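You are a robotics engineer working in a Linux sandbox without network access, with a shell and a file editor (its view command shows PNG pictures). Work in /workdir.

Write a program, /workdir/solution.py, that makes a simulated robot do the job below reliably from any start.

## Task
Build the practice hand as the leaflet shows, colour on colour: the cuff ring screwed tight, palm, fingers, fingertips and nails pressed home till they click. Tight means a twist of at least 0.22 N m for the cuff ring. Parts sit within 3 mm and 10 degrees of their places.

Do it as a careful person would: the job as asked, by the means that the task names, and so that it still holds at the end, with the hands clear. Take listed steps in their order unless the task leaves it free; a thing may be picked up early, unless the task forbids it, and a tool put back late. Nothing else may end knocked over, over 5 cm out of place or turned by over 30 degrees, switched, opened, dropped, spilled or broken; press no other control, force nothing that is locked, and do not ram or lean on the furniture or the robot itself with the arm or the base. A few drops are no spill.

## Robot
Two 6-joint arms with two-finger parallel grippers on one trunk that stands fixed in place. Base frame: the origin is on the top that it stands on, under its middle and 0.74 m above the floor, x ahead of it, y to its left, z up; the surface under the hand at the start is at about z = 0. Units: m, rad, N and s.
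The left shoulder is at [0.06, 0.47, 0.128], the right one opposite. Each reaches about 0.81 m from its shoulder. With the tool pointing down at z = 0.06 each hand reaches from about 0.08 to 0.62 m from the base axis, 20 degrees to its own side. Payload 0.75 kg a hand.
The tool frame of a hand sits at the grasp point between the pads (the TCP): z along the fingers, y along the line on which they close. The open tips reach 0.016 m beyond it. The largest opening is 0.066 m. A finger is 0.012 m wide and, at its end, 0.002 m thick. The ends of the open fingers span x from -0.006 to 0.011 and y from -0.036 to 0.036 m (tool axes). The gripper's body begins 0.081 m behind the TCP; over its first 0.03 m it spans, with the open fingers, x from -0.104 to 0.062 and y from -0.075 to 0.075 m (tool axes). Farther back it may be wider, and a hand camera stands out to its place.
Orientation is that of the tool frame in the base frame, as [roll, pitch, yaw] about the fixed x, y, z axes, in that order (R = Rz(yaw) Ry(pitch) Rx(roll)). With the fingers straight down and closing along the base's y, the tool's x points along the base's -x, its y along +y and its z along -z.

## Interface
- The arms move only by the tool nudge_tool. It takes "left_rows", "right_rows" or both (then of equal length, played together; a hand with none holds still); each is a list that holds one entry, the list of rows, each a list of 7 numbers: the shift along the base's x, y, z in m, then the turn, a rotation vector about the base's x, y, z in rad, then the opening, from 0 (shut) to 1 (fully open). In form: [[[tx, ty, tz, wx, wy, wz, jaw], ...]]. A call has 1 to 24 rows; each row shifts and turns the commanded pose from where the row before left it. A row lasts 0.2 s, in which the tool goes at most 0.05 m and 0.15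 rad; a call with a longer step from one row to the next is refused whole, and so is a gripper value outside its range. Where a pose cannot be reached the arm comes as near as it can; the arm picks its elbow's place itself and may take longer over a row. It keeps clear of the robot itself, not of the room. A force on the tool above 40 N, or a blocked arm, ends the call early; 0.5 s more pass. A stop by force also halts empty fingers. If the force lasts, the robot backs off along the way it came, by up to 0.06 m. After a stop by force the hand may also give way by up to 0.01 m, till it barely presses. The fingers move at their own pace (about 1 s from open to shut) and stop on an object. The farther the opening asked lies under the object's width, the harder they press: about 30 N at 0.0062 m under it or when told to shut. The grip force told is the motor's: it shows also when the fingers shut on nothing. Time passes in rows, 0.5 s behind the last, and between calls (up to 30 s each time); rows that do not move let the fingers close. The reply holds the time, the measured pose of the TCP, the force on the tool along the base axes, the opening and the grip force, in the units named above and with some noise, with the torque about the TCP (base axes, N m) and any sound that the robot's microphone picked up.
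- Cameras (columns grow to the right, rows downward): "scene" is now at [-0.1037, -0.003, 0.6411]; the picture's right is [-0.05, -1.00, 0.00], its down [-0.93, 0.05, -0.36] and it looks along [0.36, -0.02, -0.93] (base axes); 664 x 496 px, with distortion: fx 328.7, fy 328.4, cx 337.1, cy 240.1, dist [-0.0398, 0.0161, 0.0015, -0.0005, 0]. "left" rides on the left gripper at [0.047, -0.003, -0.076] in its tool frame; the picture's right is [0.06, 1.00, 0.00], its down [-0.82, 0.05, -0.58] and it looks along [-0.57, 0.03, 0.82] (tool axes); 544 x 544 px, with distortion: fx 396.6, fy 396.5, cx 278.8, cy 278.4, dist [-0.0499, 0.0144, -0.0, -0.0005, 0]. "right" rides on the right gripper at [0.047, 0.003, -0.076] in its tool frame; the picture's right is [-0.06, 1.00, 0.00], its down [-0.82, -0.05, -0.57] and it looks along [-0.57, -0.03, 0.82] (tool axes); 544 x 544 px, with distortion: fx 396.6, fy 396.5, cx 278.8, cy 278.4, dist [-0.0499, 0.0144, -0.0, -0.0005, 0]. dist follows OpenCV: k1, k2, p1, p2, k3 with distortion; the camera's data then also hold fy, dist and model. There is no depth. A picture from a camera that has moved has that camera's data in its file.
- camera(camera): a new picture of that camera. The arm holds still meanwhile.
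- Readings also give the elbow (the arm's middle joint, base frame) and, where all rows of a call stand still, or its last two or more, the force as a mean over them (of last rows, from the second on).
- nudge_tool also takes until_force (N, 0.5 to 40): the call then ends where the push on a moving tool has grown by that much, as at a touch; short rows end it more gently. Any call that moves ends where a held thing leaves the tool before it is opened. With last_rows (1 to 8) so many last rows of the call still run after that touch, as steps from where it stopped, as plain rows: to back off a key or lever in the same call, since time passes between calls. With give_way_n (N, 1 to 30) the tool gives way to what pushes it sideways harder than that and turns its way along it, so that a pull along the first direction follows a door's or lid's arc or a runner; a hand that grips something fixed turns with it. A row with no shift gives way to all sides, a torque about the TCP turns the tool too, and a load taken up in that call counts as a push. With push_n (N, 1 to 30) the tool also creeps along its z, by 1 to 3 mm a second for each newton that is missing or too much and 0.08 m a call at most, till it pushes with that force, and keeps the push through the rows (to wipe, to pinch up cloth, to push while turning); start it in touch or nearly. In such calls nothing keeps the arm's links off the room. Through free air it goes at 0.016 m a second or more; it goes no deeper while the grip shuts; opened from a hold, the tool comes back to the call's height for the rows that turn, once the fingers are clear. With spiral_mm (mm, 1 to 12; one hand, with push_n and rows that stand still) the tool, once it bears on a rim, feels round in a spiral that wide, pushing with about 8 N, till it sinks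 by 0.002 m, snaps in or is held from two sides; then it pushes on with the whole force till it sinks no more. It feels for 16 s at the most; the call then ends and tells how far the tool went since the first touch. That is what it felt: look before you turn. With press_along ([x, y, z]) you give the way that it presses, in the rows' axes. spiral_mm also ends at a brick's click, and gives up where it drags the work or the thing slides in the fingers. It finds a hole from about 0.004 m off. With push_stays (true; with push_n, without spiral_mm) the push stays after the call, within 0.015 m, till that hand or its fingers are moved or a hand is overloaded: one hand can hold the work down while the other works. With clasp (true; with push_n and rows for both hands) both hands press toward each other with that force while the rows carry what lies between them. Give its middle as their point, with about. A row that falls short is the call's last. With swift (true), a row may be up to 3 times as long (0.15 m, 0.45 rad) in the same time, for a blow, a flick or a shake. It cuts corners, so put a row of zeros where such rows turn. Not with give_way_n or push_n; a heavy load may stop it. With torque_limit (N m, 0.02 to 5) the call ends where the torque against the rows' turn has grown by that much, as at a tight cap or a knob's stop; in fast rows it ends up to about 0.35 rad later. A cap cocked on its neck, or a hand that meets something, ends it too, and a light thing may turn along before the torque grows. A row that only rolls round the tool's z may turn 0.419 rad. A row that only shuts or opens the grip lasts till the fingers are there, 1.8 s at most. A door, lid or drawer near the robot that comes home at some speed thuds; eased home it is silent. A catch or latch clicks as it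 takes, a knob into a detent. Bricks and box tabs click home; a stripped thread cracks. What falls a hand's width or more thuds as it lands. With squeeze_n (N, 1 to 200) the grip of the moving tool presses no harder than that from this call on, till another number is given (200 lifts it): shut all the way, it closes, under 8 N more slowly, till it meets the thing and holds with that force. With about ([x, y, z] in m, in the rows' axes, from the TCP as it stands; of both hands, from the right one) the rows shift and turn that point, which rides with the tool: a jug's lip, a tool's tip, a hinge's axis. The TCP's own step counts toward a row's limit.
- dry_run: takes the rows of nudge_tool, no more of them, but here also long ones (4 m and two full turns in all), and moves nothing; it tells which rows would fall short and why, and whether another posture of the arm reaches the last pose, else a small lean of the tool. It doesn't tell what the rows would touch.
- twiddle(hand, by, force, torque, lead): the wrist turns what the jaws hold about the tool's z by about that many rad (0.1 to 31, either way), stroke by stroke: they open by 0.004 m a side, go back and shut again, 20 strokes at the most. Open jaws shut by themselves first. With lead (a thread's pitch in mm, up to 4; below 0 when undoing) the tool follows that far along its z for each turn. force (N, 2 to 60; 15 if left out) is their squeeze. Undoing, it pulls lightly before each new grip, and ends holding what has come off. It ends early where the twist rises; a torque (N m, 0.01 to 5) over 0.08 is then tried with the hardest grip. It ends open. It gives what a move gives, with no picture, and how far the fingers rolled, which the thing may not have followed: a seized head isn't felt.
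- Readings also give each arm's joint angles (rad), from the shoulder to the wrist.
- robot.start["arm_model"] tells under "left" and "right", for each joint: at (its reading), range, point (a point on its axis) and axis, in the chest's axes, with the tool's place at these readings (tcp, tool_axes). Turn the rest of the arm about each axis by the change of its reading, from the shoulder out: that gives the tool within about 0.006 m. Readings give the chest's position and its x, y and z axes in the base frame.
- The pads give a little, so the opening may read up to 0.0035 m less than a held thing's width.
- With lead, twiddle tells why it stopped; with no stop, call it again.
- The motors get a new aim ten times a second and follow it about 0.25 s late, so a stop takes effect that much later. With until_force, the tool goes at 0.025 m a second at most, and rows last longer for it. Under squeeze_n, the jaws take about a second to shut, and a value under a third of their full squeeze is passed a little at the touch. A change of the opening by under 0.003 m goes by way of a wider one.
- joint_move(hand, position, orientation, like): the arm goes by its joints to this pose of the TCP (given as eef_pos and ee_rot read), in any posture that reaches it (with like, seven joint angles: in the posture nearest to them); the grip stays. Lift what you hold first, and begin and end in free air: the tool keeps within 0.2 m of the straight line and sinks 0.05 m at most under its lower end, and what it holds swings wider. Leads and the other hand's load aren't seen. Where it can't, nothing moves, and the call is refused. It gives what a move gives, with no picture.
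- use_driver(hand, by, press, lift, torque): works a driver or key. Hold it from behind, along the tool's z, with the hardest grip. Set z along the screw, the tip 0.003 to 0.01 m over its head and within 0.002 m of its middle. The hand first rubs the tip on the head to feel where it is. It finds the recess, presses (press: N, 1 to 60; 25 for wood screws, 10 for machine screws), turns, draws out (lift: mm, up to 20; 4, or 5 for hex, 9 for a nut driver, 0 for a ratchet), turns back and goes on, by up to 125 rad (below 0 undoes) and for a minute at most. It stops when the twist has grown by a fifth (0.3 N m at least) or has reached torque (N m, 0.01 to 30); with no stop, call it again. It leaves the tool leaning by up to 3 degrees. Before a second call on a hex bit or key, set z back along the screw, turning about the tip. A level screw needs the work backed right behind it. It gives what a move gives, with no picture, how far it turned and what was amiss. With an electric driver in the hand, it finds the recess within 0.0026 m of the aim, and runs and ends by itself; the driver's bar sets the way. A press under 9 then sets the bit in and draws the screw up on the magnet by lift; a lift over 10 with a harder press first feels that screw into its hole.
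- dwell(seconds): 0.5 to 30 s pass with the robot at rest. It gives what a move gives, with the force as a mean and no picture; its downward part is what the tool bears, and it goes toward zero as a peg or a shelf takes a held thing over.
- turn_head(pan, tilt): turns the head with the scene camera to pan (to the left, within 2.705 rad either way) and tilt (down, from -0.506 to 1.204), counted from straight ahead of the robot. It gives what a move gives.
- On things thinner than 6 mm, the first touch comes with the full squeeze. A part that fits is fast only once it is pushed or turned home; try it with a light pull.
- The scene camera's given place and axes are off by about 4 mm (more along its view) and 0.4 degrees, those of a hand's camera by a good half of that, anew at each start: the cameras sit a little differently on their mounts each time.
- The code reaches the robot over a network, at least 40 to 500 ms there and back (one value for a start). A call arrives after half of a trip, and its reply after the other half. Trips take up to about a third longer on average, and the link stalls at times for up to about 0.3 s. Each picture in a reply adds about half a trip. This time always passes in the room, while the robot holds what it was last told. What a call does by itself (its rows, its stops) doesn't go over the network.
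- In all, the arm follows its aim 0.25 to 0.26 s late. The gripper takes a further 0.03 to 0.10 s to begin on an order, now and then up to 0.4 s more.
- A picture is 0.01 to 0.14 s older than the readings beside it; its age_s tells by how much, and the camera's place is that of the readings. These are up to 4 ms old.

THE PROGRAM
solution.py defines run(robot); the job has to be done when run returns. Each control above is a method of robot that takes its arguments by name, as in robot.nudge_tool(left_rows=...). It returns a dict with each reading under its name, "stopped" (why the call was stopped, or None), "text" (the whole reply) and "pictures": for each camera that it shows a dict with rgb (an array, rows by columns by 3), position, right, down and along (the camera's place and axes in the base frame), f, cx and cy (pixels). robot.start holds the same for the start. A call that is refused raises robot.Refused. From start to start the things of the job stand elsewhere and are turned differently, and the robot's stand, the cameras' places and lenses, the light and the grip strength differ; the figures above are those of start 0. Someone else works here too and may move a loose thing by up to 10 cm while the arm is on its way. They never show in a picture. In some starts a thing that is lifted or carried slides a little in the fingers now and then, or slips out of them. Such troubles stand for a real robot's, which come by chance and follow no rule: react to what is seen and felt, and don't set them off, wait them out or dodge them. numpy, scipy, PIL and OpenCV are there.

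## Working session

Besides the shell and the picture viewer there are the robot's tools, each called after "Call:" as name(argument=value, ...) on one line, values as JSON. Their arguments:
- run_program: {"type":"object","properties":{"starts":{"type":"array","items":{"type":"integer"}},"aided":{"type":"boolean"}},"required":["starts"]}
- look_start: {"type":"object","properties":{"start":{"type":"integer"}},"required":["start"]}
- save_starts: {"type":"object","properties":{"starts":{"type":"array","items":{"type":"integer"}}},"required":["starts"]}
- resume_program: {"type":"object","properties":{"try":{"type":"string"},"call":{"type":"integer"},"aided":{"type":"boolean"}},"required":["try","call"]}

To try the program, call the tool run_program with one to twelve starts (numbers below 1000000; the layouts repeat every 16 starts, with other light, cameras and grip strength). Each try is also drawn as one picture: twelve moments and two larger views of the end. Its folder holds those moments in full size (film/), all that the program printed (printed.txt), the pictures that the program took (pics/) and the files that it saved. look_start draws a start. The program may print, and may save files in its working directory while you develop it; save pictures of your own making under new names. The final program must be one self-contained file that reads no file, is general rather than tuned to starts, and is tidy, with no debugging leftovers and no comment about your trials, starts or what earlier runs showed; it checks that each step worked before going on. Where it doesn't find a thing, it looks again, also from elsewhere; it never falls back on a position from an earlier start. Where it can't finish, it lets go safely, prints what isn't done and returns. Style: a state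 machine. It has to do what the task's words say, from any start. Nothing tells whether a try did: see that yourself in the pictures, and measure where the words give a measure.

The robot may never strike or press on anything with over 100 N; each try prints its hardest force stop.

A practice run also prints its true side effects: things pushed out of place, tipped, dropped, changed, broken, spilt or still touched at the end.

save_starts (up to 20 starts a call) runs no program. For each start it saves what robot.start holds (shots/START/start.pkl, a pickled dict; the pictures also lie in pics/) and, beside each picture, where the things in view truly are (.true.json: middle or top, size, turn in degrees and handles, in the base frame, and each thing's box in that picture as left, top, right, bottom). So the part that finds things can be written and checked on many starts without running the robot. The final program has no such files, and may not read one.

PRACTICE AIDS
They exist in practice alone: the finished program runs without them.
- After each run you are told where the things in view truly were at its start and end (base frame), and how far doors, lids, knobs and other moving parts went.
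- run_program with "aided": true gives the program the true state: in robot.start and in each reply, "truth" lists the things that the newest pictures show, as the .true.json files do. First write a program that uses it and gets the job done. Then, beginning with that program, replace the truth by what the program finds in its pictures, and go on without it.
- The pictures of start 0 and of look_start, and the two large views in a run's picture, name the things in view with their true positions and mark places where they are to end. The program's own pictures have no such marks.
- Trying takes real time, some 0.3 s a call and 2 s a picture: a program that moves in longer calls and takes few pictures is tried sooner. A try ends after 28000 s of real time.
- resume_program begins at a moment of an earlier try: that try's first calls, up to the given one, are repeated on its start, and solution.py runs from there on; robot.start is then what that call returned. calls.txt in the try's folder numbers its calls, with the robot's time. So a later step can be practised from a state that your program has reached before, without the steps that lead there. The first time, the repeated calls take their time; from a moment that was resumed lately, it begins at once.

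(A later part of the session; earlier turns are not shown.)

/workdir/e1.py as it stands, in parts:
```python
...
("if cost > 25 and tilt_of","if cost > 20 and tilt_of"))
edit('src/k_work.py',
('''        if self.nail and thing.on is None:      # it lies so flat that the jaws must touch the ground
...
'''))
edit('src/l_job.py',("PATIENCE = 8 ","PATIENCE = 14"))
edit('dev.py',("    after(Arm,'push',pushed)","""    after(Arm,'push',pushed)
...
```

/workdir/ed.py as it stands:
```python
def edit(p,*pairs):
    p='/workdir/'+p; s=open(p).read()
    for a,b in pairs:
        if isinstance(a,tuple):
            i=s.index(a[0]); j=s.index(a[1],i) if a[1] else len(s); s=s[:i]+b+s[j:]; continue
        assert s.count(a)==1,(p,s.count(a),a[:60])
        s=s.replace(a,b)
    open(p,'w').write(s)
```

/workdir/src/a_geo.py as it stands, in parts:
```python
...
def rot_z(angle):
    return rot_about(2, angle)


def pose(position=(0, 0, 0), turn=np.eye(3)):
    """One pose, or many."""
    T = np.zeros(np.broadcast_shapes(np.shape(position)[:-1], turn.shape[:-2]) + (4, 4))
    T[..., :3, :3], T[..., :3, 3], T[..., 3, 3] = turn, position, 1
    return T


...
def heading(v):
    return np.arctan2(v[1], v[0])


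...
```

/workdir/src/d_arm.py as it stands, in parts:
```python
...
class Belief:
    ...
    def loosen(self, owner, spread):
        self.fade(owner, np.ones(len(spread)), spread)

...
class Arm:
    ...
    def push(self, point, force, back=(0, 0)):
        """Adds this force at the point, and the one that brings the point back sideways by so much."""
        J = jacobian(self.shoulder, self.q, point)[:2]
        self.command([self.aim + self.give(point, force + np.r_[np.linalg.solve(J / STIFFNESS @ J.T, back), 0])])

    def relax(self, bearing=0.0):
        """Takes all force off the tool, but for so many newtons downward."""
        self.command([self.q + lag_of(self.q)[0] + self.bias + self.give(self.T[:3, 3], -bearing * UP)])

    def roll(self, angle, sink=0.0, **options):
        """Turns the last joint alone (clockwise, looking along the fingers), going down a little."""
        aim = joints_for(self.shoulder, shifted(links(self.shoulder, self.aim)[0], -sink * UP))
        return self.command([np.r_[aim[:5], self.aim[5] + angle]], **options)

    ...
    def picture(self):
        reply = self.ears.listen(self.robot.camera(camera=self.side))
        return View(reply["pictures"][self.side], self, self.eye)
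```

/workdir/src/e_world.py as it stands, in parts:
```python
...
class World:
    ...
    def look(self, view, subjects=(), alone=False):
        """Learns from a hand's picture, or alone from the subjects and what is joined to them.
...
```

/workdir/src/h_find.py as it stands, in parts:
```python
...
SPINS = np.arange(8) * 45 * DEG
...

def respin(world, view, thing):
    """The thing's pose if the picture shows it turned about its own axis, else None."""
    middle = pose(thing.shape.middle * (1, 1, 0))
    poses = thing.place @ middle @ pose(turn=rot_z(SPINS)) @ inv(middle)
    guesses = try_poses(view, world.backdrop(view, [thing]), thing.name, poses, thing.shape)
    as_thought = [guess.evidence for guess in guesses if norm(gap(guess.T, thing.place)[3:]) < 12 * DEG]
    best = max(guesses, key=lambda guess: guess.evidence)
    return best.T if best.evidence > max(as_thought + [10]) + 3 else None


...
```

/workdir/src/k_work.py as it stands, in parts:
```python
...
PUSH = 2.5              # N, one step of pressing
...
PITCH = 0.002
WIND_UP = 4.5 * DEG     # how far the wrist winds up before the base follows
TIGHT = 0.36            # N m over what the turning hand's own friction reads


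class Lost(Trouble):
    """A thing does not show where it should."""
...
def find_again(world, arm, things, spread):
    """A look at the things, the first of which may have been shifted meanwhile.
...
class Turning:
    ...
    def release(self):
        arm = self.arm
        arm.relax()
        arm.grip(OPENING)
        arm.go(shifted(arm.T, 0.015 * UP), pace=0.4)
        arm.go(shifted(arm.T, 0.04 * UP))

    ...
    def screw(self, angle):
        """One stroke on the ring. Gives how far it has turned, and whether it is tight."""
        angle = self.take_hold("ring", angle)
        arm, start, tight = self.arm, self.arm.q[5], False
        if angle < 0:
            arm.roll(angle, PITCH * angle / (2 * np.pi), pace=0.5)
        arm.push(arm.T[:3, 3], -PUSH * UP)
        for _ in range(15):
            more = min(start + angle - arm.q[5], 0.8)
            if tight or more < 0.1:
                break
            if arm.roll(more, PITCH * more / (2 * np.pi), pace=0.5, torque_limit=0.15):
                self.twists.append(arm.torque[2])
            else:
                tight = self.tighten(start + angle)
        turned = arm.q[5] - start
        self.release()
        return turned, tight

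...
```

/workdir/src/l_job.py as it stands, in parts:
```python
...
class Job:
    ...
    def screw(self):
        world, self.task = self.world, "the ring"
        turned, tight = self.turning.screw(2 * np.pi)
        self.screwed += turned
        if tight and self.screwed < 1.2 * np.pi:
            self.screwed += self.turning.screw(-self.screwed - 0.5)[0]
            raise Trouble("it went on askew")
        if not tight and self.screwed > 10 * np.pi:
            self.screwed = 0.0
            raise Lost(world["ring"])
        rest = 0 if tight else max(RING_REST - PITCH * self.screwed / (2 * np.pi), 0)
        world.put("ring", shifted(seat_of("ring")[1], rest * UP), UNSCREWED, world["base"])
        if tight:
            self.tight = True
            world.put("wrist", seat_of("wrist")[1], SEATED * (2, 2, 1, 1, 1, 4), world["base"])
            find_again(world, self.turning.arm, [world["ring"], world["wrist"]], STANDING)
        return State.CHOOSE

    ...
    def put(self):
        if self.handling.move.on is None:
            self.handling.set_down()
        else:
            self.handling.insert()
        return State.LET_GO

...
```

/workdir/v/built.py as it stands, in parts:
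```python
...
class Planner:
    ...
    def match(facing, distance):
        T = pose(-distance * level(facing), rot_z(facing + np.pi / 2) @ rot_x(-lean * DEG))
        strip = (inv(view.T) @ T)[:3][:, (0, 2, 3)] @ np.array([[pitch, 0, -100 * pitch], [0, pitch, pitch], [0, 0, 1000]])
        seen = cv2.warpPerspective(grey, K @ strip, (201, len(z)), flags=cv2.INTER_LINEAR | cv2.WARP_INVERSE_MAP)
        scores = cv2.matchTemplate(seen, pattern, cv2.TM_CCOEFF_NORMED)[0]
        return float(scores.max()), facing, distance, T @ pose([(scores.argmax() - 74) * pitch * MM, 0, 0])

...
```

```bash
cd /workdir; python3 lg.py '040_start25' 0 330 -v | grep -v '^  look' | grep -v recognise | grep -n -A75 'SCREW' | tail -120
```

```text
40:#174 SCREW the ring
41-    settle 182 [-0.3,-0.1,0.7]
42-    grip 183 w56.2 f30
43-    roll 185 True by 46 q6 -55 Tz 0.07 F [-1,-5,4] z 38.4
44-    roll 186 True by 46 q6 -9 Tz 0.10 F [1,-4,8] z 38.2
45-    roll 187 True by 46 q6 37 Tz 0.10 F [0,4,9] z 37.9
46-    roll 188 True by 46 q6 83 Tz 0.12 F [0,-4,8] z 37.6
47-    roll 189 True by 46 q6 129 Tz 0.15 F [0,-4,6] z 37.4
48-    roll 190 True by 35 q6 164 Tz 0.12 F [-1,-7,6] z 37.2
49-    screw 264 False [('ring',[0.114,0.053,0.029],-119,0,[0.022,0.037]),('base',[0.114,0.053,0.019],53,0,[0,0.038])]
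50-#194 CHOOSE the ring
51:#194 SCREW the ring
52-    settle 202 [0.6,-0.3,-0.2]
53-    grip 203 w56.2 f29
54-    roll 205 True by 46 q6 -61 Tz 0.13 F [2,5,7] z 37.4
55-    roll 206 True by 46 q6 -15 Tz 0.14 F [2,2,7] z 37.1
56-    roll 207 True by 46 q6 31 Tz 0.13 F [2,2,7] z 36.5
57-    roll 208 True by 46 q6 77 Tz 0.11 F [0,-1,4] z 36.2
58-    roll 209 True by 46 q6 123 Tz 0.10 F [1,0,4] z 36.1
59-    roll 210 True by 41 q6 164 Tz 0.14 F [2,-2,5] z 35.9
60-    screw 269 False [('ring',[0.114,0.053,0.028],-28,0,[0.02,0.035]),('base',[0.114,0.053,0.019],53,0,[0,0.038])]
61-#214 CHOOSE the ring
62:#214 SCREW the ring
63-    settle 223 [0.5,0.3,-1.3]
64-    grip 224 w56.2 f30
65-    roll 226 True by 46 q6 -60 Tz 0.09 F [1,9,0] z 37.2
66-    roll 227 True by 46 q6 -14 Tz 0.14 F [0,8,0] z 37
67-    roll 228 True by 46 q6 31 Tz 0.11 F [1,5,-1] z 36.7
68-    roll 229 True by 46 q6 77 Tz 0.10 F [1,12,1] z 36.4
69-   [230 nudge_tool] stopped in row 5 (right hand): the torque grew by the amount asked; RESET
70-    roll 230 False by 46 q6 92 Tz -0.45 F [-1,-1,0] z 36.3
71-    roll 233 True by 2 q6 93 Tz 0.09 F [2,12,0] z 36.6
72-    roll 234 True by 2 q6 95 Tz 0.46 F [2,8,0] z 36.3
73-    roll 235 True by 2 q6 97 Tz 0.25 F [0,0,-2] z 36.5
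74-    roll 236 True by 2 q6 100 Tz 0.16 F [0,-4,-2] z 36.5
75-    roll 237 True by 2 q6 103 Tz 0.29 F [0,-2,-4] z 36.4
76-    roll 238 True by 2 q6 105 Tz 0.36 F [1,1,0] z 36.5
77-    roll 239 True by 2 q6 108 Tz 0.46 F [2,2,0] z 36.5
78-    roll 240 True by 2 q6 110 Tz 0.34 F [1,-3,0] z 36.6
79-    roll 241 True by 2 q6 113 Tz 0.21 F [0,-8,-4] z 36.6
80-    roll 242 True by 2 q6 116 Tz 0.28 F [-1,-7,-3] z 36.6
81-    roll 243 True by 2 q6 118 Tz 0.30 F [-1,-7,-1] z 36.7
82-    roll 244 True by 2 q6 120 Tz 0.44 F [2,-1,0] z 36.6
83-    roll 245 True by 2 q6 123 Tz 0.33 F [-1,-8,-2] z 36.9
84-    roll 246 True by 2 q6 126 Tz 0.32 F [0,-7,-1] z 37
85-    roll 247 True by 38 q6 164 Tz 0.29 F [-2,-13,-2] z 36.7
86-    screw 270 False [('ring',[0.116,0.039,0.026],67,0,[0.019,0.034]),('base',[0.116,0.039,0.019],-13,0,[0,0.038])]
87-#251 CHOOSE the ring
88:#251 SCREW the ring
89-    settle 264 [0.4,0.4,1.1]
90-    grip 265 w56.4 f30
91-   [267 nudge_tool] stopped in row 2 (right hand): the torque grew by the amount asked; RESET
92-    roll 267 False by 46 q6 -104 Tz -0.56 F [0,1,0] z 37.8
93-    roll 270 True by 2 q6 -104 Tz 0.47 F [0,1,-4] z 37.8
94-    roll 271 True by 2 q6 -101 Tz 0.51 F [1,3,-2] z 37.9
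95-    roll 272 True by 2 q6 -99 Tz 0.46 F [2,0,-5] z 37.9
96-    roll 273 True by 2 q6 -97 Tz 0.46 F [0,-5,-5] z 37.9
97-    roll 274 True by 2 q6 -94 Tz 0.40 F [1,-4,-6] z 38.1
98-    roll 275 True by 2 q6 -91 Tz 0.31 F [-2,-5,-5] z 38
99-    roll 276 True by 2 q6 -89 Tz 0.32 F [1,-4,-8] z 38.1
100-    roll 277 True by 2 q6 -87 Tz 0.56 F [2,2,-2] z 38.1
101-    roll 278 True by 2 q6 -84 Tz 0.41 F [-2,-5,-4] z 38.2
102-    roll 279 True by 2 q6 -81 Tz 0.43 F [0,0,-4] z 38.2
103-    roll 280 True by 2 q6 -78 Tz 0.40 F [0,-4,-6] z 38.1
104-    roll 281 True by 2 q6 -76 Tz 0.46 F [0,-2,-4] z 38.2
105-    roll 282 True by 2 q6 -73 Tz 0.33 F [0,-5,-8] z 38.3
106-    roll 283 True by 2 q6 -71 Tz 0.58 F [2,2,-2] z 38.3
107-    screw 34 True [('ring',[0.115,0.039,0.026],33,0,[0.019,0.034]),('base',[0.115,0.039,0.019],-44,0,[0,0.038])]
108-the ring: the ring is not where it was
109-#288 RECOVER the ring
110-#291 SURVEY the ring
111-    run missing [] bad [('base',[0.5,-1.8,-6.6],99,0),('wrist',[0.4,-1.8,-0.2],99,0)]
112-#299 CHOOSE the ring
113-#299 APPROACH the palm r 0 L0 b0
114-#304 GRASP the palm
115-    settle 309 [0.4,0.3,-0.2]
116-    grip 310 w23 f30
117-    lift True in hand [-0.1,0.1,-0.6,0.3,-0.1,-0.2] w23
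118-#313 CARRY the palm r 0 L0 b0
119-#315 PUT the palm
120-    settle 318 [-0.5,-0.3,-0.5]
121-    lower 320 off [0.9,0.5,12.8,0.4,-0.7,0] F [-1,-4,8] w23
122-    draw_out 323 off [1.4,0.5,19.6,0.2,-0.4,0] F [-2,-11,-4] w23
123-    settle 327 [0.4,0.4,-0.7]
124-    lower 329 off [1.1,0,13.5,0.2,-0.6,0] F [1,3,12] w23
```

```bash
cd /workdir; for f in runs/03[1-9]*/log.txt runs/040*/log.txt; do echo $f $(grep -E '^    screw ' $f | tail -4 | python3 -c "
import sys,re
for l in sys.stdin:
    m=re.match(r'\s+screw (-?\d+) (\w+) (.*)',l); t=eval(m.group(3)); 
    if len(t)==2: print('|',m.group(1),m.group(2)[0],'rel',(t[0][2]-t[1][2])%360,'base',t[1][2],end=' ')
"); done | grep rel; for s in 16 17 23; do python3 lg.py 040_start$s 0 330 -v | grep -B14 -A8 -E 'screw [0-9-]+ True' ; echo; done
```

```text
runs/031_start0/log.txt | 332 F rel 260.0 base 15.0 | 333 F rel 288.0 base 15.0 | 85 T rel 218.0 base 2.0
runs/031_start10/log.txt | 332 F rel 146.0 base 26.0 | 332 F rel 175.0 base 25.0 | 73 T rel 108.0 base 25.0
runs/031_start3/log.txt | 332 F rel 202.0 base 79.0 | 332 F rel 232.0 base 79.0 | 72 T rel 162.0 base 78.0
runs/031_start5/log.txt | 332 F rel 106.0 base 86.0 | 332 F rel 133.0 base 86.0 | 69 T rel 65.0 base 84.0
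runs/031_start9/log.txt | 332 F rel 118.0 base -137.0 | 333 F rel 146.0 base -137.0 | 168 T rel 347.0 base -140.0
runs/032_start10/log.txt | 333 F rel 147.0 base 52.0 | 332 F rel 174.0 base 52.0 | 70 T rel 105.0 base 50.0
runs/032_start12/log.txt | 332 F rel 107.0 base -80.0 | 332 F rel 140.0 base -84.0 | 76 T rel 69.0 base -85.0
runs/032_start14/log.txt | 332 F rel 216.0 base -43.0 | 332 F rel 246.0 base -44.0 | 71 T rel 176.0 base -45.0
runs/032_start15/log.txt | 332 F rel 221.0 base -23.0 | 332 F rel 248.0 base -23.0 | 82 T rel 169.0 base -23.0
runs/032_start2/log.txt | 332 F rel 236.0 base 1.0 | 332 F rel 263.0 base 1.0 | 79 T rel 197.0 base 1.0
runs/032_start4/log.txt | 332 F rel 159.0 base -12.0 | 332 F rel 187.0 base -12.0 | 83 T rel 104.0 base -12.0
runs/032_start6/log.txt | 332 F rel 114.0 base 38.0 | 333 F rel 140.0 base 38.0 | 333 F rel 168.0 base 37.0 | 79 T rel 104.0 base 37.0
runs/032_start8/log.txt | 333 F rel 330.0 base 29.0 | 332 F rel 356.0 base 29.0 | 68 T rel 292.0 base 29.0
runs/040_start16/log.txt | 332 F rel 292.0 base 19.0 | 332 F rel 321.0 base 19.0 | 88 T rel 240.0 base 18.0
runs/040_start17/log.txt | 332 F rel 41.0 base 43.0 | 332 F rel 72.0 base 41.0 | 73 T rel 359.0 base 41.0
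runs/040_start21/log.txt | 333 F rel 329.0 base 36.0 | 332 F rel 358.0 base 36.0 | 85 T rel 276.0 base 34.0
runs/040_start23/log.txt | 332 F rel 333.0 base 14.0 | 332 F rel 359.0 base 15.0 | 69 T rel 292.0 base 13.0
runs/040_start25/log.txt | 264 F rel 188.0 base 53.0 | 269 F rel 279.0 base 53.0 | 270 F rel 80.0 base -13.0 | 34 T rel 77.0 base -44.0
runs/040_start27/log.txt | 332 F rel 296.0 base -62.0 | 332 F rel 324.0 base -62.0 | 73 T rel 260.0 base -63.0
runs/040_start29/log.txt | 332 F rel 31.0 base 128.0 | 332 F rel 61.0 base 126.0 | 329 F rel 120.0 base 115.0 | 14 T rel 120.0 base 63.0
    roll 201 True by 11 q6 167 Tz 0.15 F [0,-2,4] z 36.1
    screw 332 False [('ring',[0.164,0,0.027],-20,0,[0.019,0.034]),('base',[0.164,0,0.019],19,0,[0,0.038])]
#205 CHOOSE the ring
#205 SCREW the ring
  look 209 l ok |base m0.87 n237 d[-0.1,0.4,-0.4,0,0,0]
  look 211 l ok |base m0.90 n238 d[0,-0.4,0.8,-0.1,0.1,0.1]
    settle 214 [-0.2,-0.4,-0.1]
    grip 215 w56.8 f33
    roll 217 True by 46 q6 -120 Tz 0.12 F [1,0,7] z 37.8
   [218 nudge_tool] stopped in row 11 (left hand): the torque grew by the amount asked; RESET
    roll 218 False by 46 q6 -82 Tz -0.38 F [2,-2,-1] z 37.1
    roll 221 True by 2 q6 -81 Tz 0.45 F [0,-2,-2] z 37.1
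    roll 222 True by 2 q6 -79 Tz 0.51 F [0,0,-4] z 37.1
    roll 223 True by 2 q6 -77 Tz 0.49 F [-2,1,-4] z 37.1
    screw 88 True [('ring',[0.163,0,0.026],-102,0,[0.019,0.034]),('base',[0.163,0,0.019],18,0,[0,0.038])]
  look 228 l ok |ring m0.57 n211 d[-0.4,1,-0.3,0.4,-0.5,0.2] |wrist m0.72 n214 d[-0.5,1.2,-1.2,0.1,0.2,-1.1]
#228 CHOOSE the ring
#228 APPROACH the palm r 0.2 L12 b0
  look 235 r ok |palm m0.83 n405 d[0.9,0,-1,-0.1,0,-0.2]
  look 235 r ok |palm m0.83 n410 d[0,0,-0.1,0,0,0]
#235 GRASP the palm
  look 237 r ok |palm m0.82 n506 d[0.3,-0.2,-0.5,-0.1,0,0.1]
    settle 240 [0.6,0.6,0.4]

    roll 224 True by 11 q6 170 Tz 0.09 F [2,4,1] z 37.6
    screw 332 False [('ring',[0.25,-0.002,0.027],113,0,[0.019,0.034]),('base',[0.25,-0.002,0.019],41,0,[0,0.038])]
#228 CHOOSE the ring
#228 SCREW the ring
  look 232 r ok |base m0.93 n236 d[-0.5,-1.2,0.2,0,0,-1]
  look 234 r ok |base m0.94 n225 d[0,0,0.1,0,0,0]
    settle 238 [0.1,-0.1,0.8]
    grip 239 w56.4 f27
    roll 241 True by 46 q6 -116 Tz 0.09 F [0,-1,4] z 39.1
   [242 nudge_tool] stopped in row 7 (right hand): the torque grew by the amount asked; RESET
    roll 242 False by 46 q6 -94 Tz -0.33 F [0,2,0] z 38.9
    roll 245 True by 2 q6 -94 Tz 0.43 F [4,8,0] z 39
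    roll 246 True by 2 q6 -91 Tz 0.54 F [4,8,2] z 38.9
    roll 247 True by 2 q6 -89 Tz 0.70 F [4,7,0] z 38.9
    screw 73 True [('ring',[0.25,-0.002,0.026],40,0,[0.019,0.034]),('base',[0.25,-0.002,0.019],41,0,[0,0.038])]
  look 252 r ok |ring m0.73 n198 d[0.4,0,0.6,0.1,0.1,0.1] |wrist m0.73 n236 d[0.4,0,-0.1,0.2,-0.1,-0.5]
#252 CHOOSE the ring
#252 APPROACH the palm r 0 L0 b0
  look 256 r ok |palm m0.78 n430 d[-0.4,0.2,0.1,0,0,0.2]
  look 256 r ok |palm m0.78 n424 d[0,0,0,0,0,0]
#256 GRASP the palm
  look 258 r ok |palm m0.79 n529 d[-0.1,0.1,0.2,0,0,0]
    settle 261 [0.3,0,0.1]

    roll 222 True by 13 q6 164 Tz 0.17 F [1,6,1] z 37.5
    screw 332 False [('ring',[0.165,0.012,0.027],14,0,[0.019,0.034]),('base',[0.165,0.012,0.019],15,0,[0,0.038])]
#226 CHOOSE the ring
#226 SCREW the ring
  look 230 r ok |base m0.92 n245 d[-0.1,-1.7,-0.5,0,0,0.2]
  look 232 r ok |base m0.93 n229 d[-0.1,-0.1,0.3,0,0,0]
    settle 235 [0.2,0.3,-0.2]
    grip 236 w57 f33
    roll 238 True by 46 q6 -123 Tz 0.12 F [-1,-1,5] z 37.6
   [239 nudge_tool] stopped in row 6 (right hand): the torque grew by the amount asked; RESET
    roll 239 False by 46 q6 -104 Tz -0.47 F [0,3,0] z 37.5
    roll 242 True by 2 q6 -105 Tz 0.49 F [2,8,-2] z 37.3
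    roll 243 True by 2 q6 -103 Tz 0.62 F [1,7,-2] z 37.3
    roll 244 True by 2 q6 -100 Tz 0.61 F [3,6,-1] z 37.4
    screw 69 True [('ring',[0.165,0.011,0.026],-55,0,[0.019,0.034]),('base',[0.165,0.011,0.019],13,0,[0,0.038])]
  look 249 r FAIL |ring m0.69 n205 d[0,0,0,0,0,0] |wrist m0.45 n218 d[0,0,0,0,0,0]
  look 249 r FAIL |ring m0.68 n208 d[0,0,0,0,0,0] |wrist m0.45 n221 d[0,0,0,0,0,0]
the ring: the ring is not where it was
#249 RECOVER the ring
#252 SURVEY the ring
  look 257 l ok |ring m0.66 n233 d[1,-0.5,1.2,0,-1.1,1.8]
    run missing [] bad []
#257 CHOOSE the ring
```

```bash
cd /workdir; python3 ov.py 040_start23:249,257 040_start17:252 040_start25:288 040_start16:228 040_start21:r0 -c 3 -s 420 2>&1 | tail -3; cat ov.py; grep -n 'ring is not' runs/040*/log.txt
```

```text
"""ov.py RUN:n,n,n ... [-c cols] [-s size]: overlays of several runs in one sheet; a leading r shows the raw picture"""
from dev import *
from ts import pic
a=sys.argv[1:]; opt=lambda k,d:int(a[a.index(k)+1]) if k in a else d
size=opt('-s',380); ims=[]
for x in a:
    if ':' not in x: continue
    run,ns=x.split(':')
    for n in ns.split(','):
        if n[0]=='r': ims.append(np.array(Image.fromarray(pic('runs/'+run,int(n[1:]),'')['rgb'][::-1,::-1,:3].copy()).resize((size,size),Image.LANCZOS)))
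        else:
            F=[f for f in sorted(glob.glob(f'runs/{run}/o_*.jpg')) if int(f[-8:-4])>=int(n)]
            ims.append(np.array(Image.open(F[0]).resize((size,size),Image.LANCZOS)))
grid(ims,cols=opt('-c',5))
runs/040_start17/log.txt:89:the ring: the ring is not where it was
runs/040_start19/log.txt:114:the ring: the ring is not where it was
runs/040_start19/log.txt:195:the ring: the ring is not where it was
runs/040_start23/log.txt:155:the ring: the ring is not where it was
runs/040_start25/log.txt:186:the ring: the ring is not where it was
```

```bash
cd /workdir; sed -n 84,92p runs/040_start17/log.txt | cut -c1-200; python3 ov.py 040_start23:249,r249 040_start17:252 040_start25:288 040_start16:228,r228 -c 3 -s 420
```

```text
    let_go TRUE wrist [0.0, 0.0, -0.0, -1.0] tilt 0
#129 CHOOSE the wrist 
#129 APPROACH the ring r 8.6 L30 b220
  look 134 r FAIL |ring m0.19 n309 d[-0.0, 0.0, -0.0, -0.0, 0.0, -0.0]
  look 134 r FAIL |ring m0.19 n311 d[-0.0, 0.0, -0.0, -0.0, 0.0, -0.0]
the ring: the ring is not where it was
#134 RECOVER the ring 
#137 SURVEY the ring 
  look 143 r ok |ring m0.63 n298 d[-1.1, -0.4, -0.5, -0.2, 0.0, -0.5]
```

View /workdir/v/m.png

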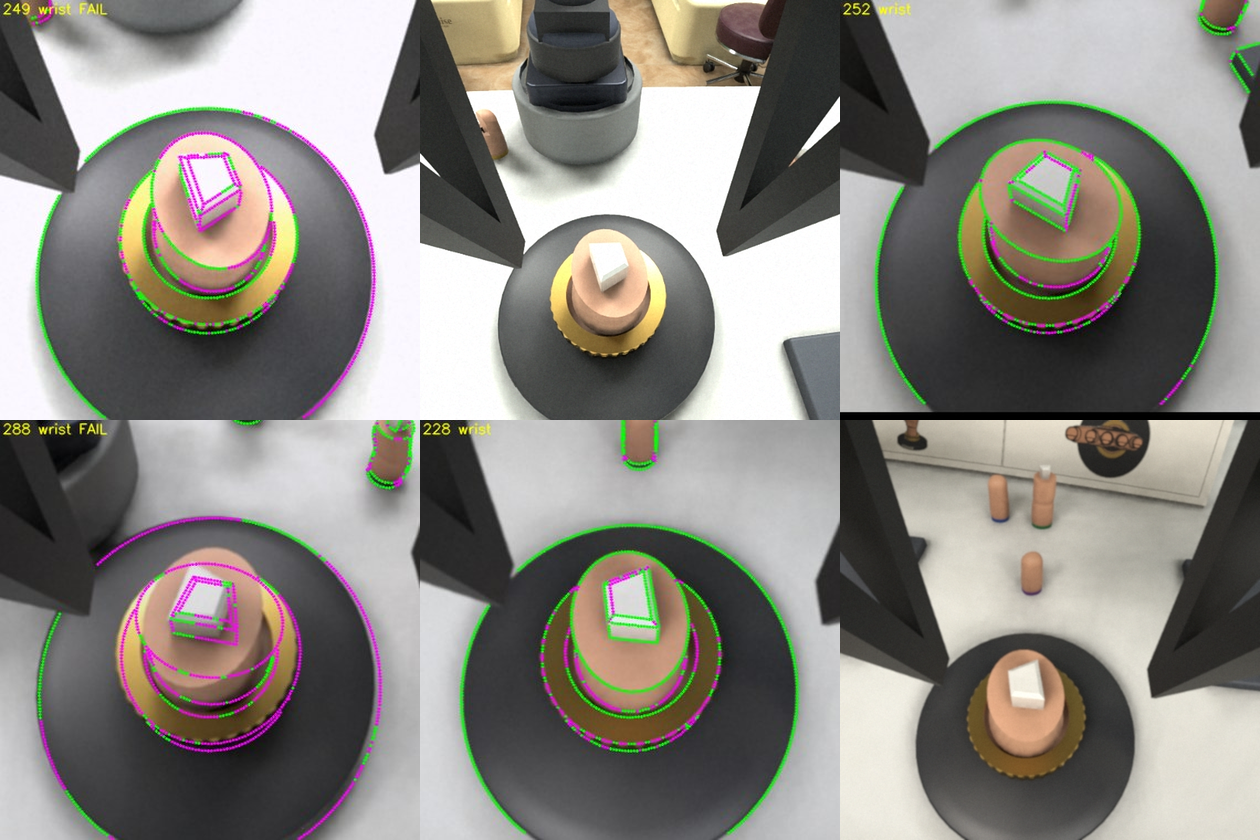

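```bash
cd /workdir; cp -r src old/src_0830; python3 - <<'E'
from ed import edit
edit('src/h_find.py',('''def respin(world, view, thing):''','''def respin(world, view, thing, spins=SPINS):'''),
 ('''    poses = thing.place @ middle @ pose(turn=rot_z(SPINS)) @ inv(middle)''','''    poses = thing.place @ middle @ pose(turn=rot_z(spins)) @ inv(middle)'''))
edit('src/k_work.py',
('''TIGHT = 0.36            # N m over what the turning hand's own friction reads
''','''TIGHT = 0.36            # N m over what the turning hand's own friction reads
HOLD_DOWN = 12.0        # N on the ring, so that the base does not turn along
'''),
(('''        arm, start, tight = self.arm, self.arm.q[5], False''',None),'''        arm, start, twist = self.arm, self.arm.q[5], 0.0
        if angle < 0:
            arm.roll(angle, PITCH * angle / (2 * np.pi), pace=0.5)
        arm.push(arm.T[:3, 3], -PUSH * UP)
        for _ in range(15):
            more = min(start + angle - arm.q[5], 0.8)
            if twist > 0.3 * TIGHT or more < 0.1:
                break
            if arm.roll(more, PITCH * more / (2 * np.pi), pace=0.5, torque_limit=0.15):
                self.twists.append(arm.torque[2])
            else:
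                twist = self.tighten(start + angle)
        turned = arm.q[5] - start
        self.release()
        return turned, twist > TIGHT

    def tighten(self, end):
        """Creeps on, bearing down harder if the twist stays low. Gives the twist that has lasted."""
        arm, twists = self.arm, [0.0]
        for step in range(12):
            if step in (0, 7):
                arm.relax(HOLD_DOWN * (1 + (step > 0)))
            arm.roll(2.5 * DEG)
            twists.append(arm.torque[2] - np.median(self.twists))
            if step > 1 and min(twists[-2:]) > TIGHT or step > 3 and max(twists[-3:]) < 0.3 * TIGHT or arm.q[5] > end:
                break
        arm.relax(PUSH)
        return min(twists[-2:]) if step < 11 else 1.4 * np.median(twists[-5:])

    def find_wrist(self):
        """A hard twist may have taken the base along; the wrist shows how far."""
        world, view, base, wrist = self.world, self.arm.picture(), self.world["base"], self.world["wrist"]
        world.belief.loosen(base, STANDING / 2)
        if not world.look(view, [world["ring"]]):
            raise Lost(base)
        turned = respin(world, view, wrist, np.arange(0, -160, -20) * DEG)
        if turned is not None:
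            world.put("base", base.T @ pose(turn=rot_z(heading((inv(wrist.place) @ turned)[:3, 0]))), STANDING / 2)
        world.look(view, [wrist])
'''))
edit('src/l_job.py',('''            find_again(world, self.turning.arm, [world["ring"], world["wrist"]], STANDING)
''','''            self.turning.find_wrist()
'''))
E
ls runs/027*/ ; cat runs/027*/printed.txt | head -20; ls old | head -40; grep -l dry_run *.py old/*.py 2>/dev/null
```

```text
calls.txt
dry.pkl
film
film.png
log.txt
pics
printed.txt
solution.py
300
an.py
an2.py
an3.py
an4.py
ba.py
bj.py
dev.py
dim_0300.json
src_0040
src_0200
src_0300
src_0400
src_0430
src_0500
src_0615
src_0725
src_0830
survey_run.py
t1.py
t2.py
t3.py
xp.py
```

```bash
cd /workdir; cat src/g_plan.py
```

```text
# ---------------------------------------------------------------- choosing holds, order and places

ENTRY = dict(wrist=0.012, ring=0.056, palm=0.013, finger=0.009, tip=0.009, nail=0.0064)  # length of the way in
HOVER = 0.011           # the height over the way in from which a part is aimed
PAD_MIDDLE = 0.0024
EYE = (0.047, 0.0, -0.076)      # about where a hand's camera sits in the tool's frame
BEARINGS = np.arange(36) * 10 * DEG
ROLL_HEIGHT = dict(base=0.0315, ring=0.0385)     # of the grasp point while the hand turns these

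THIN = 0.003            # a nail between its flat sides
HANDOVER = 3.0          # what it costs to pass a nail from hand to hand
RAKING = 9.0            # and to draw it over the table

Hold = namedtuple("Hold", "pose width gape")
Move = namedtuple("Move", "cost arm hold on goal final")     # the goal is on that thing, that hand or the table
NO_MOVE = Move(np.inf, *[None] * 5)


def kind_of(name):
    return name.rpartition(" ")[2]


def relay_cost(name):
    """What it costs to set a part down and take it anew; a nail has to find a narrow slot for that."""
    return 7.0 if kind_of(name) == "nail" else 4.0


def earlier_than(name):
    return PARTS[:PARTS.index(next(step for step in STEPS if name in step)[0])]


def leaning(bearing, lean):
    """The tool pointing down, then leant toward the bearing; the camera is below it for a lean above 0."""
    return rot_z(bearing) @ rot_y(-lean) @ DOWN


def hold_at(point, turn, depth):
    return pose(np.asarray(point) - turn @ (PAD_MIDDLE, 0, depth), turn)


def back_off(T, distance):
    """Away from the work: half up, half back along the fingers."""
    way = UP - T[..., :3, 2]
    return shifted(T, distance * way / norm(way)[..., None])


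def grips_of(name):
    """Rows of: grip point, width, depth in the jaws (all mm), bearings allowed, and {lean: cost}.
    The steep holds are for parts that lie; the square ones only for dragging those or for handing them over."""
    kind, flat, edge, round_ = kind_of(name), (0, 18), (9, 27), range(36)
    upright = {-15: 1.2, 0: 0.4, 12: 0.05, 24: 0, 35: 0.3, 45: 0.9}
    steep, square = {-68: 2.0, -60: 2.2, 50: 2.0, 55: 1.8, 60: 1.8, 66: 2.2}, {-90: 3.0, 78: 3.0, 90: 3.0, 105: 3.3}
    if kind == "wrist":
        return [((0, 0, 27), 33, 6, flat, {0: 0.1, 12: 0, 24: 0.2, 35: 0.6, **steep, **square}),
                ((0, 0, 27), 40, 6, (7, 8, 9, 10, 11, 25, 26, 27, 28, 29), {12: 2.5, **steep, **square})]
    if kind == "ring":
        return [((0, 0, 9), 57.6, 9.5, round_, {0: 0, 15: 1, 30: 1.5})]
    if kind == "palm":
        return [((2, 0, 78), 24, 6, flat, {-15: 0.8, 0: 0, 12: 0.05, 24: 0.3, 35: 0.8}),
                ((-9, -2, 103), 56.4, 11, edge, {**steep, 74: 2.4}),
                ((0.5, 0, 4), 43, 11, edge, {90: 3.0, 105: 3.0})]
    size = DIM[name]
    if kind == "finger":
        return [((0, 0, 18), 2 * size[0], 8, round_, upright),
                ((0.9 * size[2], 0, size[3] - 7), 2 * size[1], 11, round_, {**steep, **square})]
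    if kind == "tip":
        return [((0, 0, 17), 2 * size[1], 8, round_, upright),
                ((0, 0, size[2] - 4), 2 * size[1], 11, round_, {**steep, **square})]
    slim = {-24: 7, -12: 6, 0: 3, 8: 0.5, 16: 0, 24: 0, 32: 0.3, 40: 1.2}
    return [((0, 1.5 - size[1], 26.5), THIN / MM, 8, flat, slim),
            ((0, -1.6, 8), size[0], 17, edge, {-102: 9, -90: 4.3, -78: 9, 78: 9, 90: 4, 102: 9})]


class Holds:
    """The ways to hold a part: the tool's poses in the part's frame."""

    def __init__(self, name):
        rows = [(point, width, depth, bearings, lean, cost)
                for point, width, depth, bearings, leans in grips_of(name) for lean, cost in leans.items()]
        self.all_round = np.array([hold_at(np.array(point) * MM, leaning(BEARINGS, lean * DEG), depth * MM)
                                   for point, _, depth, _, lean, _ in rows])
        self.row, self.bearing = np.array([(r, b) for r, row in enumerate(rows) for b in row[3]]).T
        self.poses = self.all_round[self.row, self.bearing]
        self.row_width = np.array([row[1] for row in rows]) * MM
        self.width = self.row_width[self.row]
        self.lean, self.cost = np.array([row[4:] for row in rows], float)[self.row].T
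        if kind_of(name) == "finger":       # jaws that close along a finger's bend tilt it
            self.cost = self.cost + 0.6 * np.abs(DIM[name][2] * np.sin(BEARINGS[self.bearing]))
        self.poor_view = np.select([np.abs(self.lean) > 75, self.lean >= 50, self.lean < -50], [np.inf, 4, 1.5], 0)

    def __getitem__(self, k):
        return Hold(self.poses[k], self.width[k], gape(self.width[k]))


holds_of = lru_cache(None)(Holds)


def gape(width):
    return np.minimum(width + 0.015, OPENING)


def loosened(width):
    return np.minimum(width + 0.008, OPENING)


def way_to_take(T):
    return [T, back_off(T, 0.025), back_off(T, 0.055), shifted(T, 0.03 * UP)]


def way_to_seat(T, kind):
    above = shifted(T, (ENTRY[kind] + HOVER) * UP)
    return [T, above, back_off(above, 0.02), back_off(T, 0.035)]


@lru_cache(None)
def goal_of(name):
    """A part's place in the base's frame."""
    if name == "base":
        return np.eye(4)
    parent, T = seat_of(name)
    return goal_of(parent) @ T


@lru_cache(None)
def crowding(name, other):
    """The room that each hold on a part leaves to another part of the hand, on the way to its seat."""
    holds = holds_of(name)
    if other == seat_of(name)[0] and kind_of(name) == "nail":
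        return np.full(len(holds.poses), PLENTY)
    blocks = Obstacles(blocks_of(shape_of(other), goal_of(other)))
    return np.min([blocks.hand_room(T, [holds.width, loosened(holds.width)])
                   for T in way_to_seat(goal_of(name) @ holds.poses, kind_of(name))[::3]], 0)


@lru_cache(None)
def hiding(name, other):
    """What it costs each hold on a part that another part of the hand hides it while it is aimed."""
    target = goal_of(name)[:3, 3] + HOVER * UP
    eyes = carry(shifted(goal_of(name) @ holds_of(name).poses, (ENTRY[kind_of(name)] + HOVER) * UP), [EYE])[:, 0]
    sights = np.linspace(target, eyes, 20, axis=1)[:, 1:]
    blocks = Obstacles(blocks_of(shape_of(other), goal_of(other)))
    return 2.5 * (blocks.room(sights, 0.001) < 0) * (other != seat_of(name)[0])


def over_axis(arm, point, roll=0.0):
    """The tool pointing down with the last joint's axis through this point."""
    turn = leaning(heading(point - arm.shoulder) - roll, 0)
    return pose(point + turn @ (arm.flange[:3, 3] * (1, 1, 0)), turn)


class Planner:
    """Costs are arrays over arms and holds; an infinite one rules a way out."""

    def __init__(self, world):
        self.world, self.failures = world, []

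    def space(self, arm, gone, more=()):
        return Space(self.world, arm, [thing for thing in self.world.things.values() if thing.name in gone], more)

    def grudge(self, name, arm):
        """What speaks against each hold on the part, because one like it has failed."""
        poses = holds_of(name).poses
        return sum(2.5 * np.exp(-((poses - move.hold.pose)[:, :3, :3] ** 2).sum((1, 2)) / 0.3)
                   for failed, move in self.failures if failed == name and move.arm is arm)

    def pegs(self, thing):
        """For a lying nail the jaws go deeper than its hold says; as much taller are the pegs on the boards."""
        boards = [board for board in self.world.things.values() if board.kind == "board"]
        return [(shifted(T, 0.005 * UP), half + 0.002, radius) for board in boards
                for T, half, radius in blocks_of(board.shape, board.place)[1:] if thing.kind == "nail" and thing.on is None]

    def taking(self, thing, gone=(), more=()):
        holds, costs = holds_of(thing.name), []
        T = thing.place @ holds.poses
        downward = T[:, 2, 2] < -np.cos(50 * DEG) if tilt_of(thing.place) > 1 else np.ones(len(T), bool)
        for arm in self.world.arms:
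            cost, width = np.full(len(T), np.inf), holds.width[downward]
            space = self.space(arm, [thing.name, *gone], [*more, *self.pegs(thing)])
            cost[downward] = space.strain(way_to_take(T[downward]), [width, gape(width)])
            costs.append(cost + holds.cost + self.grudge(thing.name, arm))
        return np.array(costs)

    @staticmethod
    def reaching(name, base, spaces, wanted):
        """The cost of bringing a part to its seat, with the wanted holds."""
        holds = holds_of(name)
        wanted = wanted & np.isfinite(holds.poor_view)
        costs, width = np.full((2, len(wanted)), np.inf), holds.width[wanted]
        way = way_to_seat(base @ goal_of(name) @ holds.poses[wanted], kind_of(name))
        for cost, space in zip(costs, spaces):
            cost[wanted] = space.strain(way, [width, loosened(width)]) if wanted.any() else np.inf
        return costs + holds.poor_view

    @staticmethod
    def any_spin(name, costs):
        """The ring may go on turned any way: for each hold, the cheapest one that differs only by a spin."""
        holds, best = holds_of(name), np.indices(costs.shape)[1]
        for row in np.unique(holds.row) if name == "ring" else ():
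            alike = np.flatnonzero(holds.row == row)
            best[:, alike] = alike[costs[:, alike].argmin(1), None]
        return np.take_along_axis(costs, best, 1), best

    def seating(self, thing):
        parent = seat_of(thing.name)[0]
        spaces = [self.space(arm, [thing.name] + [parent] * (thing.kind == "nail")) for arm in self.world.arms]
        hidden = np.max([hiding(thing.name, other) for other in [parent, *filter(self.world.is_seated, PARTS)]
                         if other != thing.name], 0)
        return hidden + self.reaching(thing.name, self.world["base"].place, spaces, crowding(thing.name, parent) > TIGHTEST)

    def rolling(self, name, base):
        """The arm that can turn the base or the ring farthest at one go, and the ends of its stroke."""
        strokes = [(arm, self.space(arm, ["base", "wrist", "ring"]).free_roll(
            over_axis(arm, base[:3, 3] * (1, 1, 0) + ROLL_HEIGHT[name] * UP))) for arm in self.world.arms]
        return max(((arm, ends) for arm, ends in strokes if ends is not None), default=None,
                   key=lambda stroke: np.ptp(stroke[1][:, 5]) + min(leeway(stroke[1].mean(0)), 0.3) - 0.3 * is_parked(stroke[0]))

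    def stances(self, thing):
        """Places to stand a part, and the turns that it may have at each."""
        if thing.kind != "nail":
            return self.free_spots(thing, norm(thing.shape.points[:, :2]).max()), np.ones(36, bool)
        nails = [t.place[:3, 3] for t in self.world.things.values() if t.kind == "nail" and t is not thing]
        slots = [self.world["nail board"].place @ slot_of(k) for k in range(5)]
        return [T for T in slots if all(norm(nail - T[:3, 3]) > 0.03 for nail in nails)], np.arange(36) % 18 == 0

    def free_spots(self, thing, radius):
        world = self.world
        others = [t for t in world.things.values() if t is not thing]
        grid = np.array([(x, y, 0.012) for x in np.arange(0.05, 0.46, 0.015) for y in np.arange(-0.36, 0.37, 0.015)])
        grid = grid[[cv2.pointPolygonTest(world.table, (x, y), True) > 0.01 for x, y, _ in grid]]
        blocks = furniture(world)[1:] + world.strangers + [b for t in others for b in blocks_of(t.shape, t.place)]
        room = Obstacles(blocks).room(grid[:, None], radius, 0.05)
        spots, merit = [], np.where(room > 0.012, room - 0.03 * np.abs(grid[:, 1]), -1)
        while merit.max() > -1 and len(spots) < 20:
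            spots.append(grid[merit.argmax()] * (1, 1, 0))
            merit[norm(grid - spots[-1]) < 0.06] = -1
        return [pose(spot) for spot in spots]

    def standing(self, thing, spots, turns):
        """The cost of holding the part at each stance, over arms, holds, spots and turns."""
        holds = holds_of(thing.name)
        around = (holds.bearing[:, None] + np.arange(36)) % 36
        wanted = np.zeros(holds.all_round.shape[:2], bool)
        usable = np.isfinite(holds.poor_view)
        wanted[holds.row[usable, None], around[usable][:, turns]] = True
        T = np.array(spots)[:, None] @ holds.all_round[wanted]
        width = holds.row_width[np.nonzero(wanted)[0]]
        costs = np.full((2, len(spots)) + wanted.shape, np.inf)
        for cost, arm in zip(costs, self.world.arms):
            space = self.space(arm, [thing.name] + ["nail board"] * (thing.kind == "nail"))
            cost[:, wanted] = space.strain(way_to_take(T)[::2], [gape(width)])
        return np.where(turns, costs[:, :, holds.row[:, None], around], np.inf).transpose(0, 2, 1, 3)

    def holding(self, thing):
        """In place of the cost of taking a part: the hold that it is in, which costs nothing."""
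        costs = np.full((2, len(holds_of(thing.name).poses)), np.inf)
        unlike = ((holds_of(thing.name).poses - inv(thing.T))[:, :3] * (1, 1, 1, 10)) ** 2
        costs[self.world.arms.index(thing.on), unlike.sum((1, 2)).argmin()] = 0
        return costs

    def lying(self, thing, spots, onward):
        """The part laid down at each spot in every direction, what each arm and hold pays for being there,
        and what it costs to go on from there."""
        holds, turns = holds_of(thing.name), rot_z(BEARINGS[::3]) @ thing.place[:3, :3]
        heights = np.array([ground_under(self.world, spot) for spot in spots]) - (thing.shape.points @ turns[0, 2]).min()
        lies = pose((spots[:, None] - turns @ thing.shape.middle) * (1, 1, 0) + heights[:, None, None] * UP, turns)
        downward = np.flatnonzero((thing.place @ holds.poses)[:, 2, 2] < -np.cos(50 * DEG))
        costs = np.full(lies.shape[:2] + onward.shape, np.inf)
        for a, arm in enumerate(self.world.arms):
            costs[..., a, downward] = self.space(arm, [thing.name], self.pegs(thing)).strain(
                way_to_take(lies[:, :, None] @ holds.poses[downward])[::2], [gape(holds.width[downward])])
        return lies, costs, (costs + holds.cost + onward).min((2, 3))

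    def dragging(self, thing, taking, onward):
        """A lying part that no hand can stand up where it is, is first laid down somewhere better."""
        spots = self.free_spots(thing, norm(thing.shape.high - thing.shape.middle))[:20 if thing.kind == "nail" else 8]
        if not spots:
            return NO_MOVE
        lies, costs, rest = self.lying(thing, np.array(spots)[:, :3, 3], onward)
        costs = relay_cost(thing.name) + taking + costs + rest[..., None, None]
        spot, turn, a, k = np.unravel_index(costs.argmin(), costs.shape)
        return Move(costs.min(), self.world.arms[a], holds_of(thing.name)[k], None, lies[spot, turn], False)

    def raking(self, thing, onward):
        """A nail that lies too close to something is drawn into the open, under the end of the shut jaws."""
        world, place = self.world, thing.place
        top = np.r_[carry(place, (0, 0, 0.007))[:2], carry(place, thing.shape.points)[:, 2].max()]
        ways = np.array([far * level(a) for a in BEARINGS[::2] for far in (0.035, 0.07, 0.11, 0.16)])
        track = top + 0.004 * UP + np.linspace(0.012, norm(ways) + 0.015, 30).T[..., None] * (ways / norm(ways)[:, None])[:, None]
        on_table = [cv2.pointPolygonTest(world.table, tuple(top[:2] + way[:2]), False) > 0 for way in ways]
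        ways = ways[(self.space(world.arms[0], [thing.name], self.pegs(thing)).room(track, 0.008) > 0) & on_table]
        if not len(ways):
            return NO_MOVE
        steps = np.array([ground_under(world, top + way) != ground_under(world, top) for way in ways])
        rest = np.minimum(self.lying(thing, top + ways, onward)[2], 30).mean(1) + 15 * norm(ways) + 5 * steps
        bearing, lean, roll = (DEG * a.ravel() for a in np.meshgrid(range(0, 360, 20), (5, 20, 35, 50), range(0, 360, 90)))
        turn = leaning(bearing, lean) @ rot_z(roll)
        end = (PAD_MIDDLE, 0, 0.0156) - np.clip(6 * turn[:, 2], -1, 1) * (0.005, 0.0018, 0)
        start, best = pose(top - np.einsum("kij,kj->ki", turn, end), turn), NO_MOVE
        for arm in world.arms:
            space = self.space(arm, [thing.name])
            coming = RAKING + 2 * lean + space.strain([back_off(start, far) for far in (0.025, 0.055)], [0.02])
            for k in np.argsort(rest)[:12]:
                costs = coming + rest[k] + space.strain([shifted(start, t * ways[k]) for t in np.linspace(0, 1, 5)], [0])
                if costs.min() < best.cost:
                    hold = Hold(inv(place) @ start[costs.argmin()], 0, 0.02)
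                    best = Move(costs.min(), arm, hold, None, shifted(place, ways[k]), False)
        return best

    def move(self, thing, taking, direct=True):
        """The next thing to do with a part: which arm holds it how, and whether it must be set down first."""
        world, holds, price = self.world, holds_of(thing.name), relay_cost(thing.name)
        seating, alike = self.any_spin(thing.name, self.seating(thing))
        onward, relay = seating, np.full(seating.shape + (1, 1), np.inf)
        if not direct or (taking + seating).min() > price + taking.min() + seating.min():
            spots, turns = self.stances(thing)
            standing = self.standing(thing, spots, turns) if spots else relay
            for _ in range(2):
                relay = price + standing + np.minimum((standing + (holds.cost + onward)[..., None, None]).min((0, 1)), 100)
                onward = np.minimum(seating, relay.min((2, 3)))
        if not direct:
            onward, seating = relay.min((2, 3)), seating + np.inf
        passed_to, taken = np.isinf(holds.poor_view) & (direct and thing.kind == "nail"), (holds.cost + onward)[::-1]
        onward = np.where(passed_to, HANDOVER + taken.min(1)[:, None], onward)
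        a, k = np.unravel_index((taking + onward).argmin(), taking.shape)
        cost, arm = taking[a, k] + onward[a, k], world.arms[a]
        if cost > 20 and tilt_of(thing.place) > 1:
            rake = self.raking(thing, onward) if thing.kind == "nail" and thing.on is None else NO_MOVE
            detour = min(self.dragging(thing, taking, onward), rake, key=lambda move: move.cost)
            if detour.cost < cost:
                return detour
        if passed_to[k]:
            return Move(cost, arm, holds[k], world.arms[1 - a], inv(holds.poses[taken[a].argmin()]), False)
        if onward[a, k] == seating[a, k]:
            parent, T = seat_of(thing.name)
            return Move(cost, arm, holds[k], world[parent], T @ holds.poses[alike[a, k]] @ inv(holds.poses[k]), True)
        spot, turn = np.unravel_index(relay[a, k].argmin(), relay.shape[2:])
        T = spots[spot] @ pose(turn=rot_z(BEARINGS[turn]))
        on = world["nail board"] if thing.kind == "nail" else None
        return Move(cost, arm, holds[k], on, T if on is None else inv(on.place) @ T, False)

    def meeting(self, thing, move):
        """The tool's pose at which a held part is offered to the other hand."""
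        giver, taker, hold = move.arm, move.on, inv(move.goal)
        across = heading(taker.shoulder - giver.shoulder)
        bearing, lean, roll = (DEG * a.ravel() for a in np.meshgrid((-30, 0, 30), (30, 45, 60), np.arange(0, 360, 20)))
        points = np.stack(np.meshgrid((0.16, 0.24, 0.32, 0.4), (-0.08, 0, 0.08), (0.1, 0.17, 0.24, 0.32)), -1)
        offers = pose(points.reshape(-1, 1, 3), leaning(across + bearing, lean) @ rot_z(roll)).reshape(-1, 4, 4)
        offers = offers[(offers @ thing.T @ hold)[:, :3, 2] @ level(across) < -0.4]
        costs = 4 * offers[:, 2, 3]
        for arm, way in ((giver, [offers, offers @ pose(-0.08 * UP)]),
                         (taker, [offers @ thing.T @ back_off(hold, distance) for distance in (0, 0.1)])):
            unusual = norm(np.nan_to_num(arm.joints_at(way[0]) - PARKED)[:, 3:5])
            costs += self.space(arm, [thing.name]).strain(way, [OPENING]) + unusual
        if np.isinf(costs.min()):
            raise Unreachable("the hands have no room to meet")
        return offers[costs.argmin()]

    def shedding(self, thing, move):
        """The last resort for a held part: the upright hand leaves it on a free spot, just as it hangs in the jaws."""
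        turns = leaning(BEARINGS, 0) @ thing.T[:3, :3]
        low = (thing.shape.points @ turns[0, 2]).min()
        goals = pose(np.reshape(self.free_spots(thing, 0.03), (-1, 1, 4, 4))[..., :3, 3] - low * UP, turns)
        costs = self.space(move.arm, [thing.name]).strain(way_to_take(shifted(goals @ inv(thing.T), 0.01 * UP)), [OPENING])
        costs += 0.2 * np.arange(len(goals))[:, None]
        if np.isinf(costs).all():
            raise Unreachable("there is no place for it")
        return move._replace(on=None, goal=goals.reshape(-1, 4, 4)[costs.argmin()], final=False)

    def pressing(self, thing):
        """The move that takes hold of a part where it is seated."""
        holds, costs = holds_of(thing.name), self.seating(thing)
        a, k = np.unravel_index((costs + holds.cost).argmin(), costs.shape)
        return Move(costs[a, k], self.world.arms[a], holds[k], thing.on, seat_of(thing.name)[1], True)

    def fetching(self, name, base=None):
        """The cost of getting a part into each hold, with a rough price for going by way of the table.
        With the base's pose, the hand as it is built by then stands in the way."""
        if name not in self.world.things:
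            return np.tile(holds_of(name).cost, (2, 1))
        built = [] if base is None else [block for part in earlier_than(name)
                                         for block in blocks_of(shape_of(part), base @ goal_of(part))]
        taking = self.taking(self.world[name], earlier_than(name), built)
        detour = np.minimum(taking.min(1), 8) + relay_cost(name) + 1
        detour = detour[:, None] + 30 * np.isinf(taking).all(1)[:, None] if kind_of(name) == "nail" else detour.min()
        return np.minimum(taking, detour + holds_of(name).cost)

    def order(self, names, base, fetching):
        """The cost and the order of one step's parts, found by taking the hand apart again."""
        step = next(step for step in STEPS if names[0] in step)
        there = ["base"] + earlier_than(names[0]) + [name for name in step if name not in names]
        spaces = [self.space(arm, PARTS + ["base"]) for arm in self.world.arms]

        def bother(name, before):
            others = there + [other for other in before if other != name]
            return (pinch(np.min([crowding(name, other) for other in others], 0))
                    + np.max([hiding(name, other) for other in others], 0))

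        ways = {name: fetching[name] + self.any_spin(name, self.reaching(name, base, spaces, bother(name, []) < np.inf))[0]
                for name in names}

        def cost(name, before):
            return min((ways[name] + bother(name, before)).min(), 100)

        left, order, total = list(names), [], 0.0
        while left:
            last = min(left, key=lambda name: cost(name, left) - cost(name, []))
            total += cost(last, left)
            left.remove(last)
            order.insert(0, last)
        return total, order

    def place_for_base(self):
        """How the base should be turned for all that is to come; it is shifted only where turning does not do."""
        world, now = self.world, self.world["base"].place
        fetching, turns = {name: self.fetching(name) for name in PARTS}, wrap(np.arange(24) * 15 * DEG)

        def cost(base):
            stroke = self.rolling("ring", base)
            fetching.update({name: self.fetching(name, base) for name in STEPS[-1]})
            return ((100 if stroke is None else 6 / np.ptp(stroke[1][:, 5]))
                    + sum(self.order(step, base, fetching)[0] for step in STEPS))

        def best_at(spot):
            poses = pose(spot, rot_z(turns) @ now[:3, :3])
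            costs = np.array([cost(base) for base in poses])
            brink = np.clip(np.maximum(np.roll(costs, 1), np.roll(costs, -1)) - costs, 0, 15)
            costs += 0.3 * brink + 0.7 * (turns != 0) + np.abs(turns) / 4
            return costs.min(), poses[costs.argmin()]

        least, best = best_at(now[:3, 3])
        if least < 60:
            return best
        blocks = furniture(world)[1:] + world.strangers + [
            b for t in world.things.values() if t.name != "base" for b in blocks_of(t.shape, t.place)]
        spots = world.base_home + 0.036 * np.array([level(a) for a in np.arange(8) * 45 * DEG])
        room = Obstacles(blocks).room(np.linspace(now[:3, 3], spots, 4, axis=1)[:, 1:] + 0.008 * UP, DIM["base"][0] * MM)
        spot = min([now[:3, 3], *spots[room > 0.01]], key=lambda spot: cost(pose(spot, best[:3, :3])))
        return min((least, best), best_at(spot), key=lambda option: option[0])[1]
```

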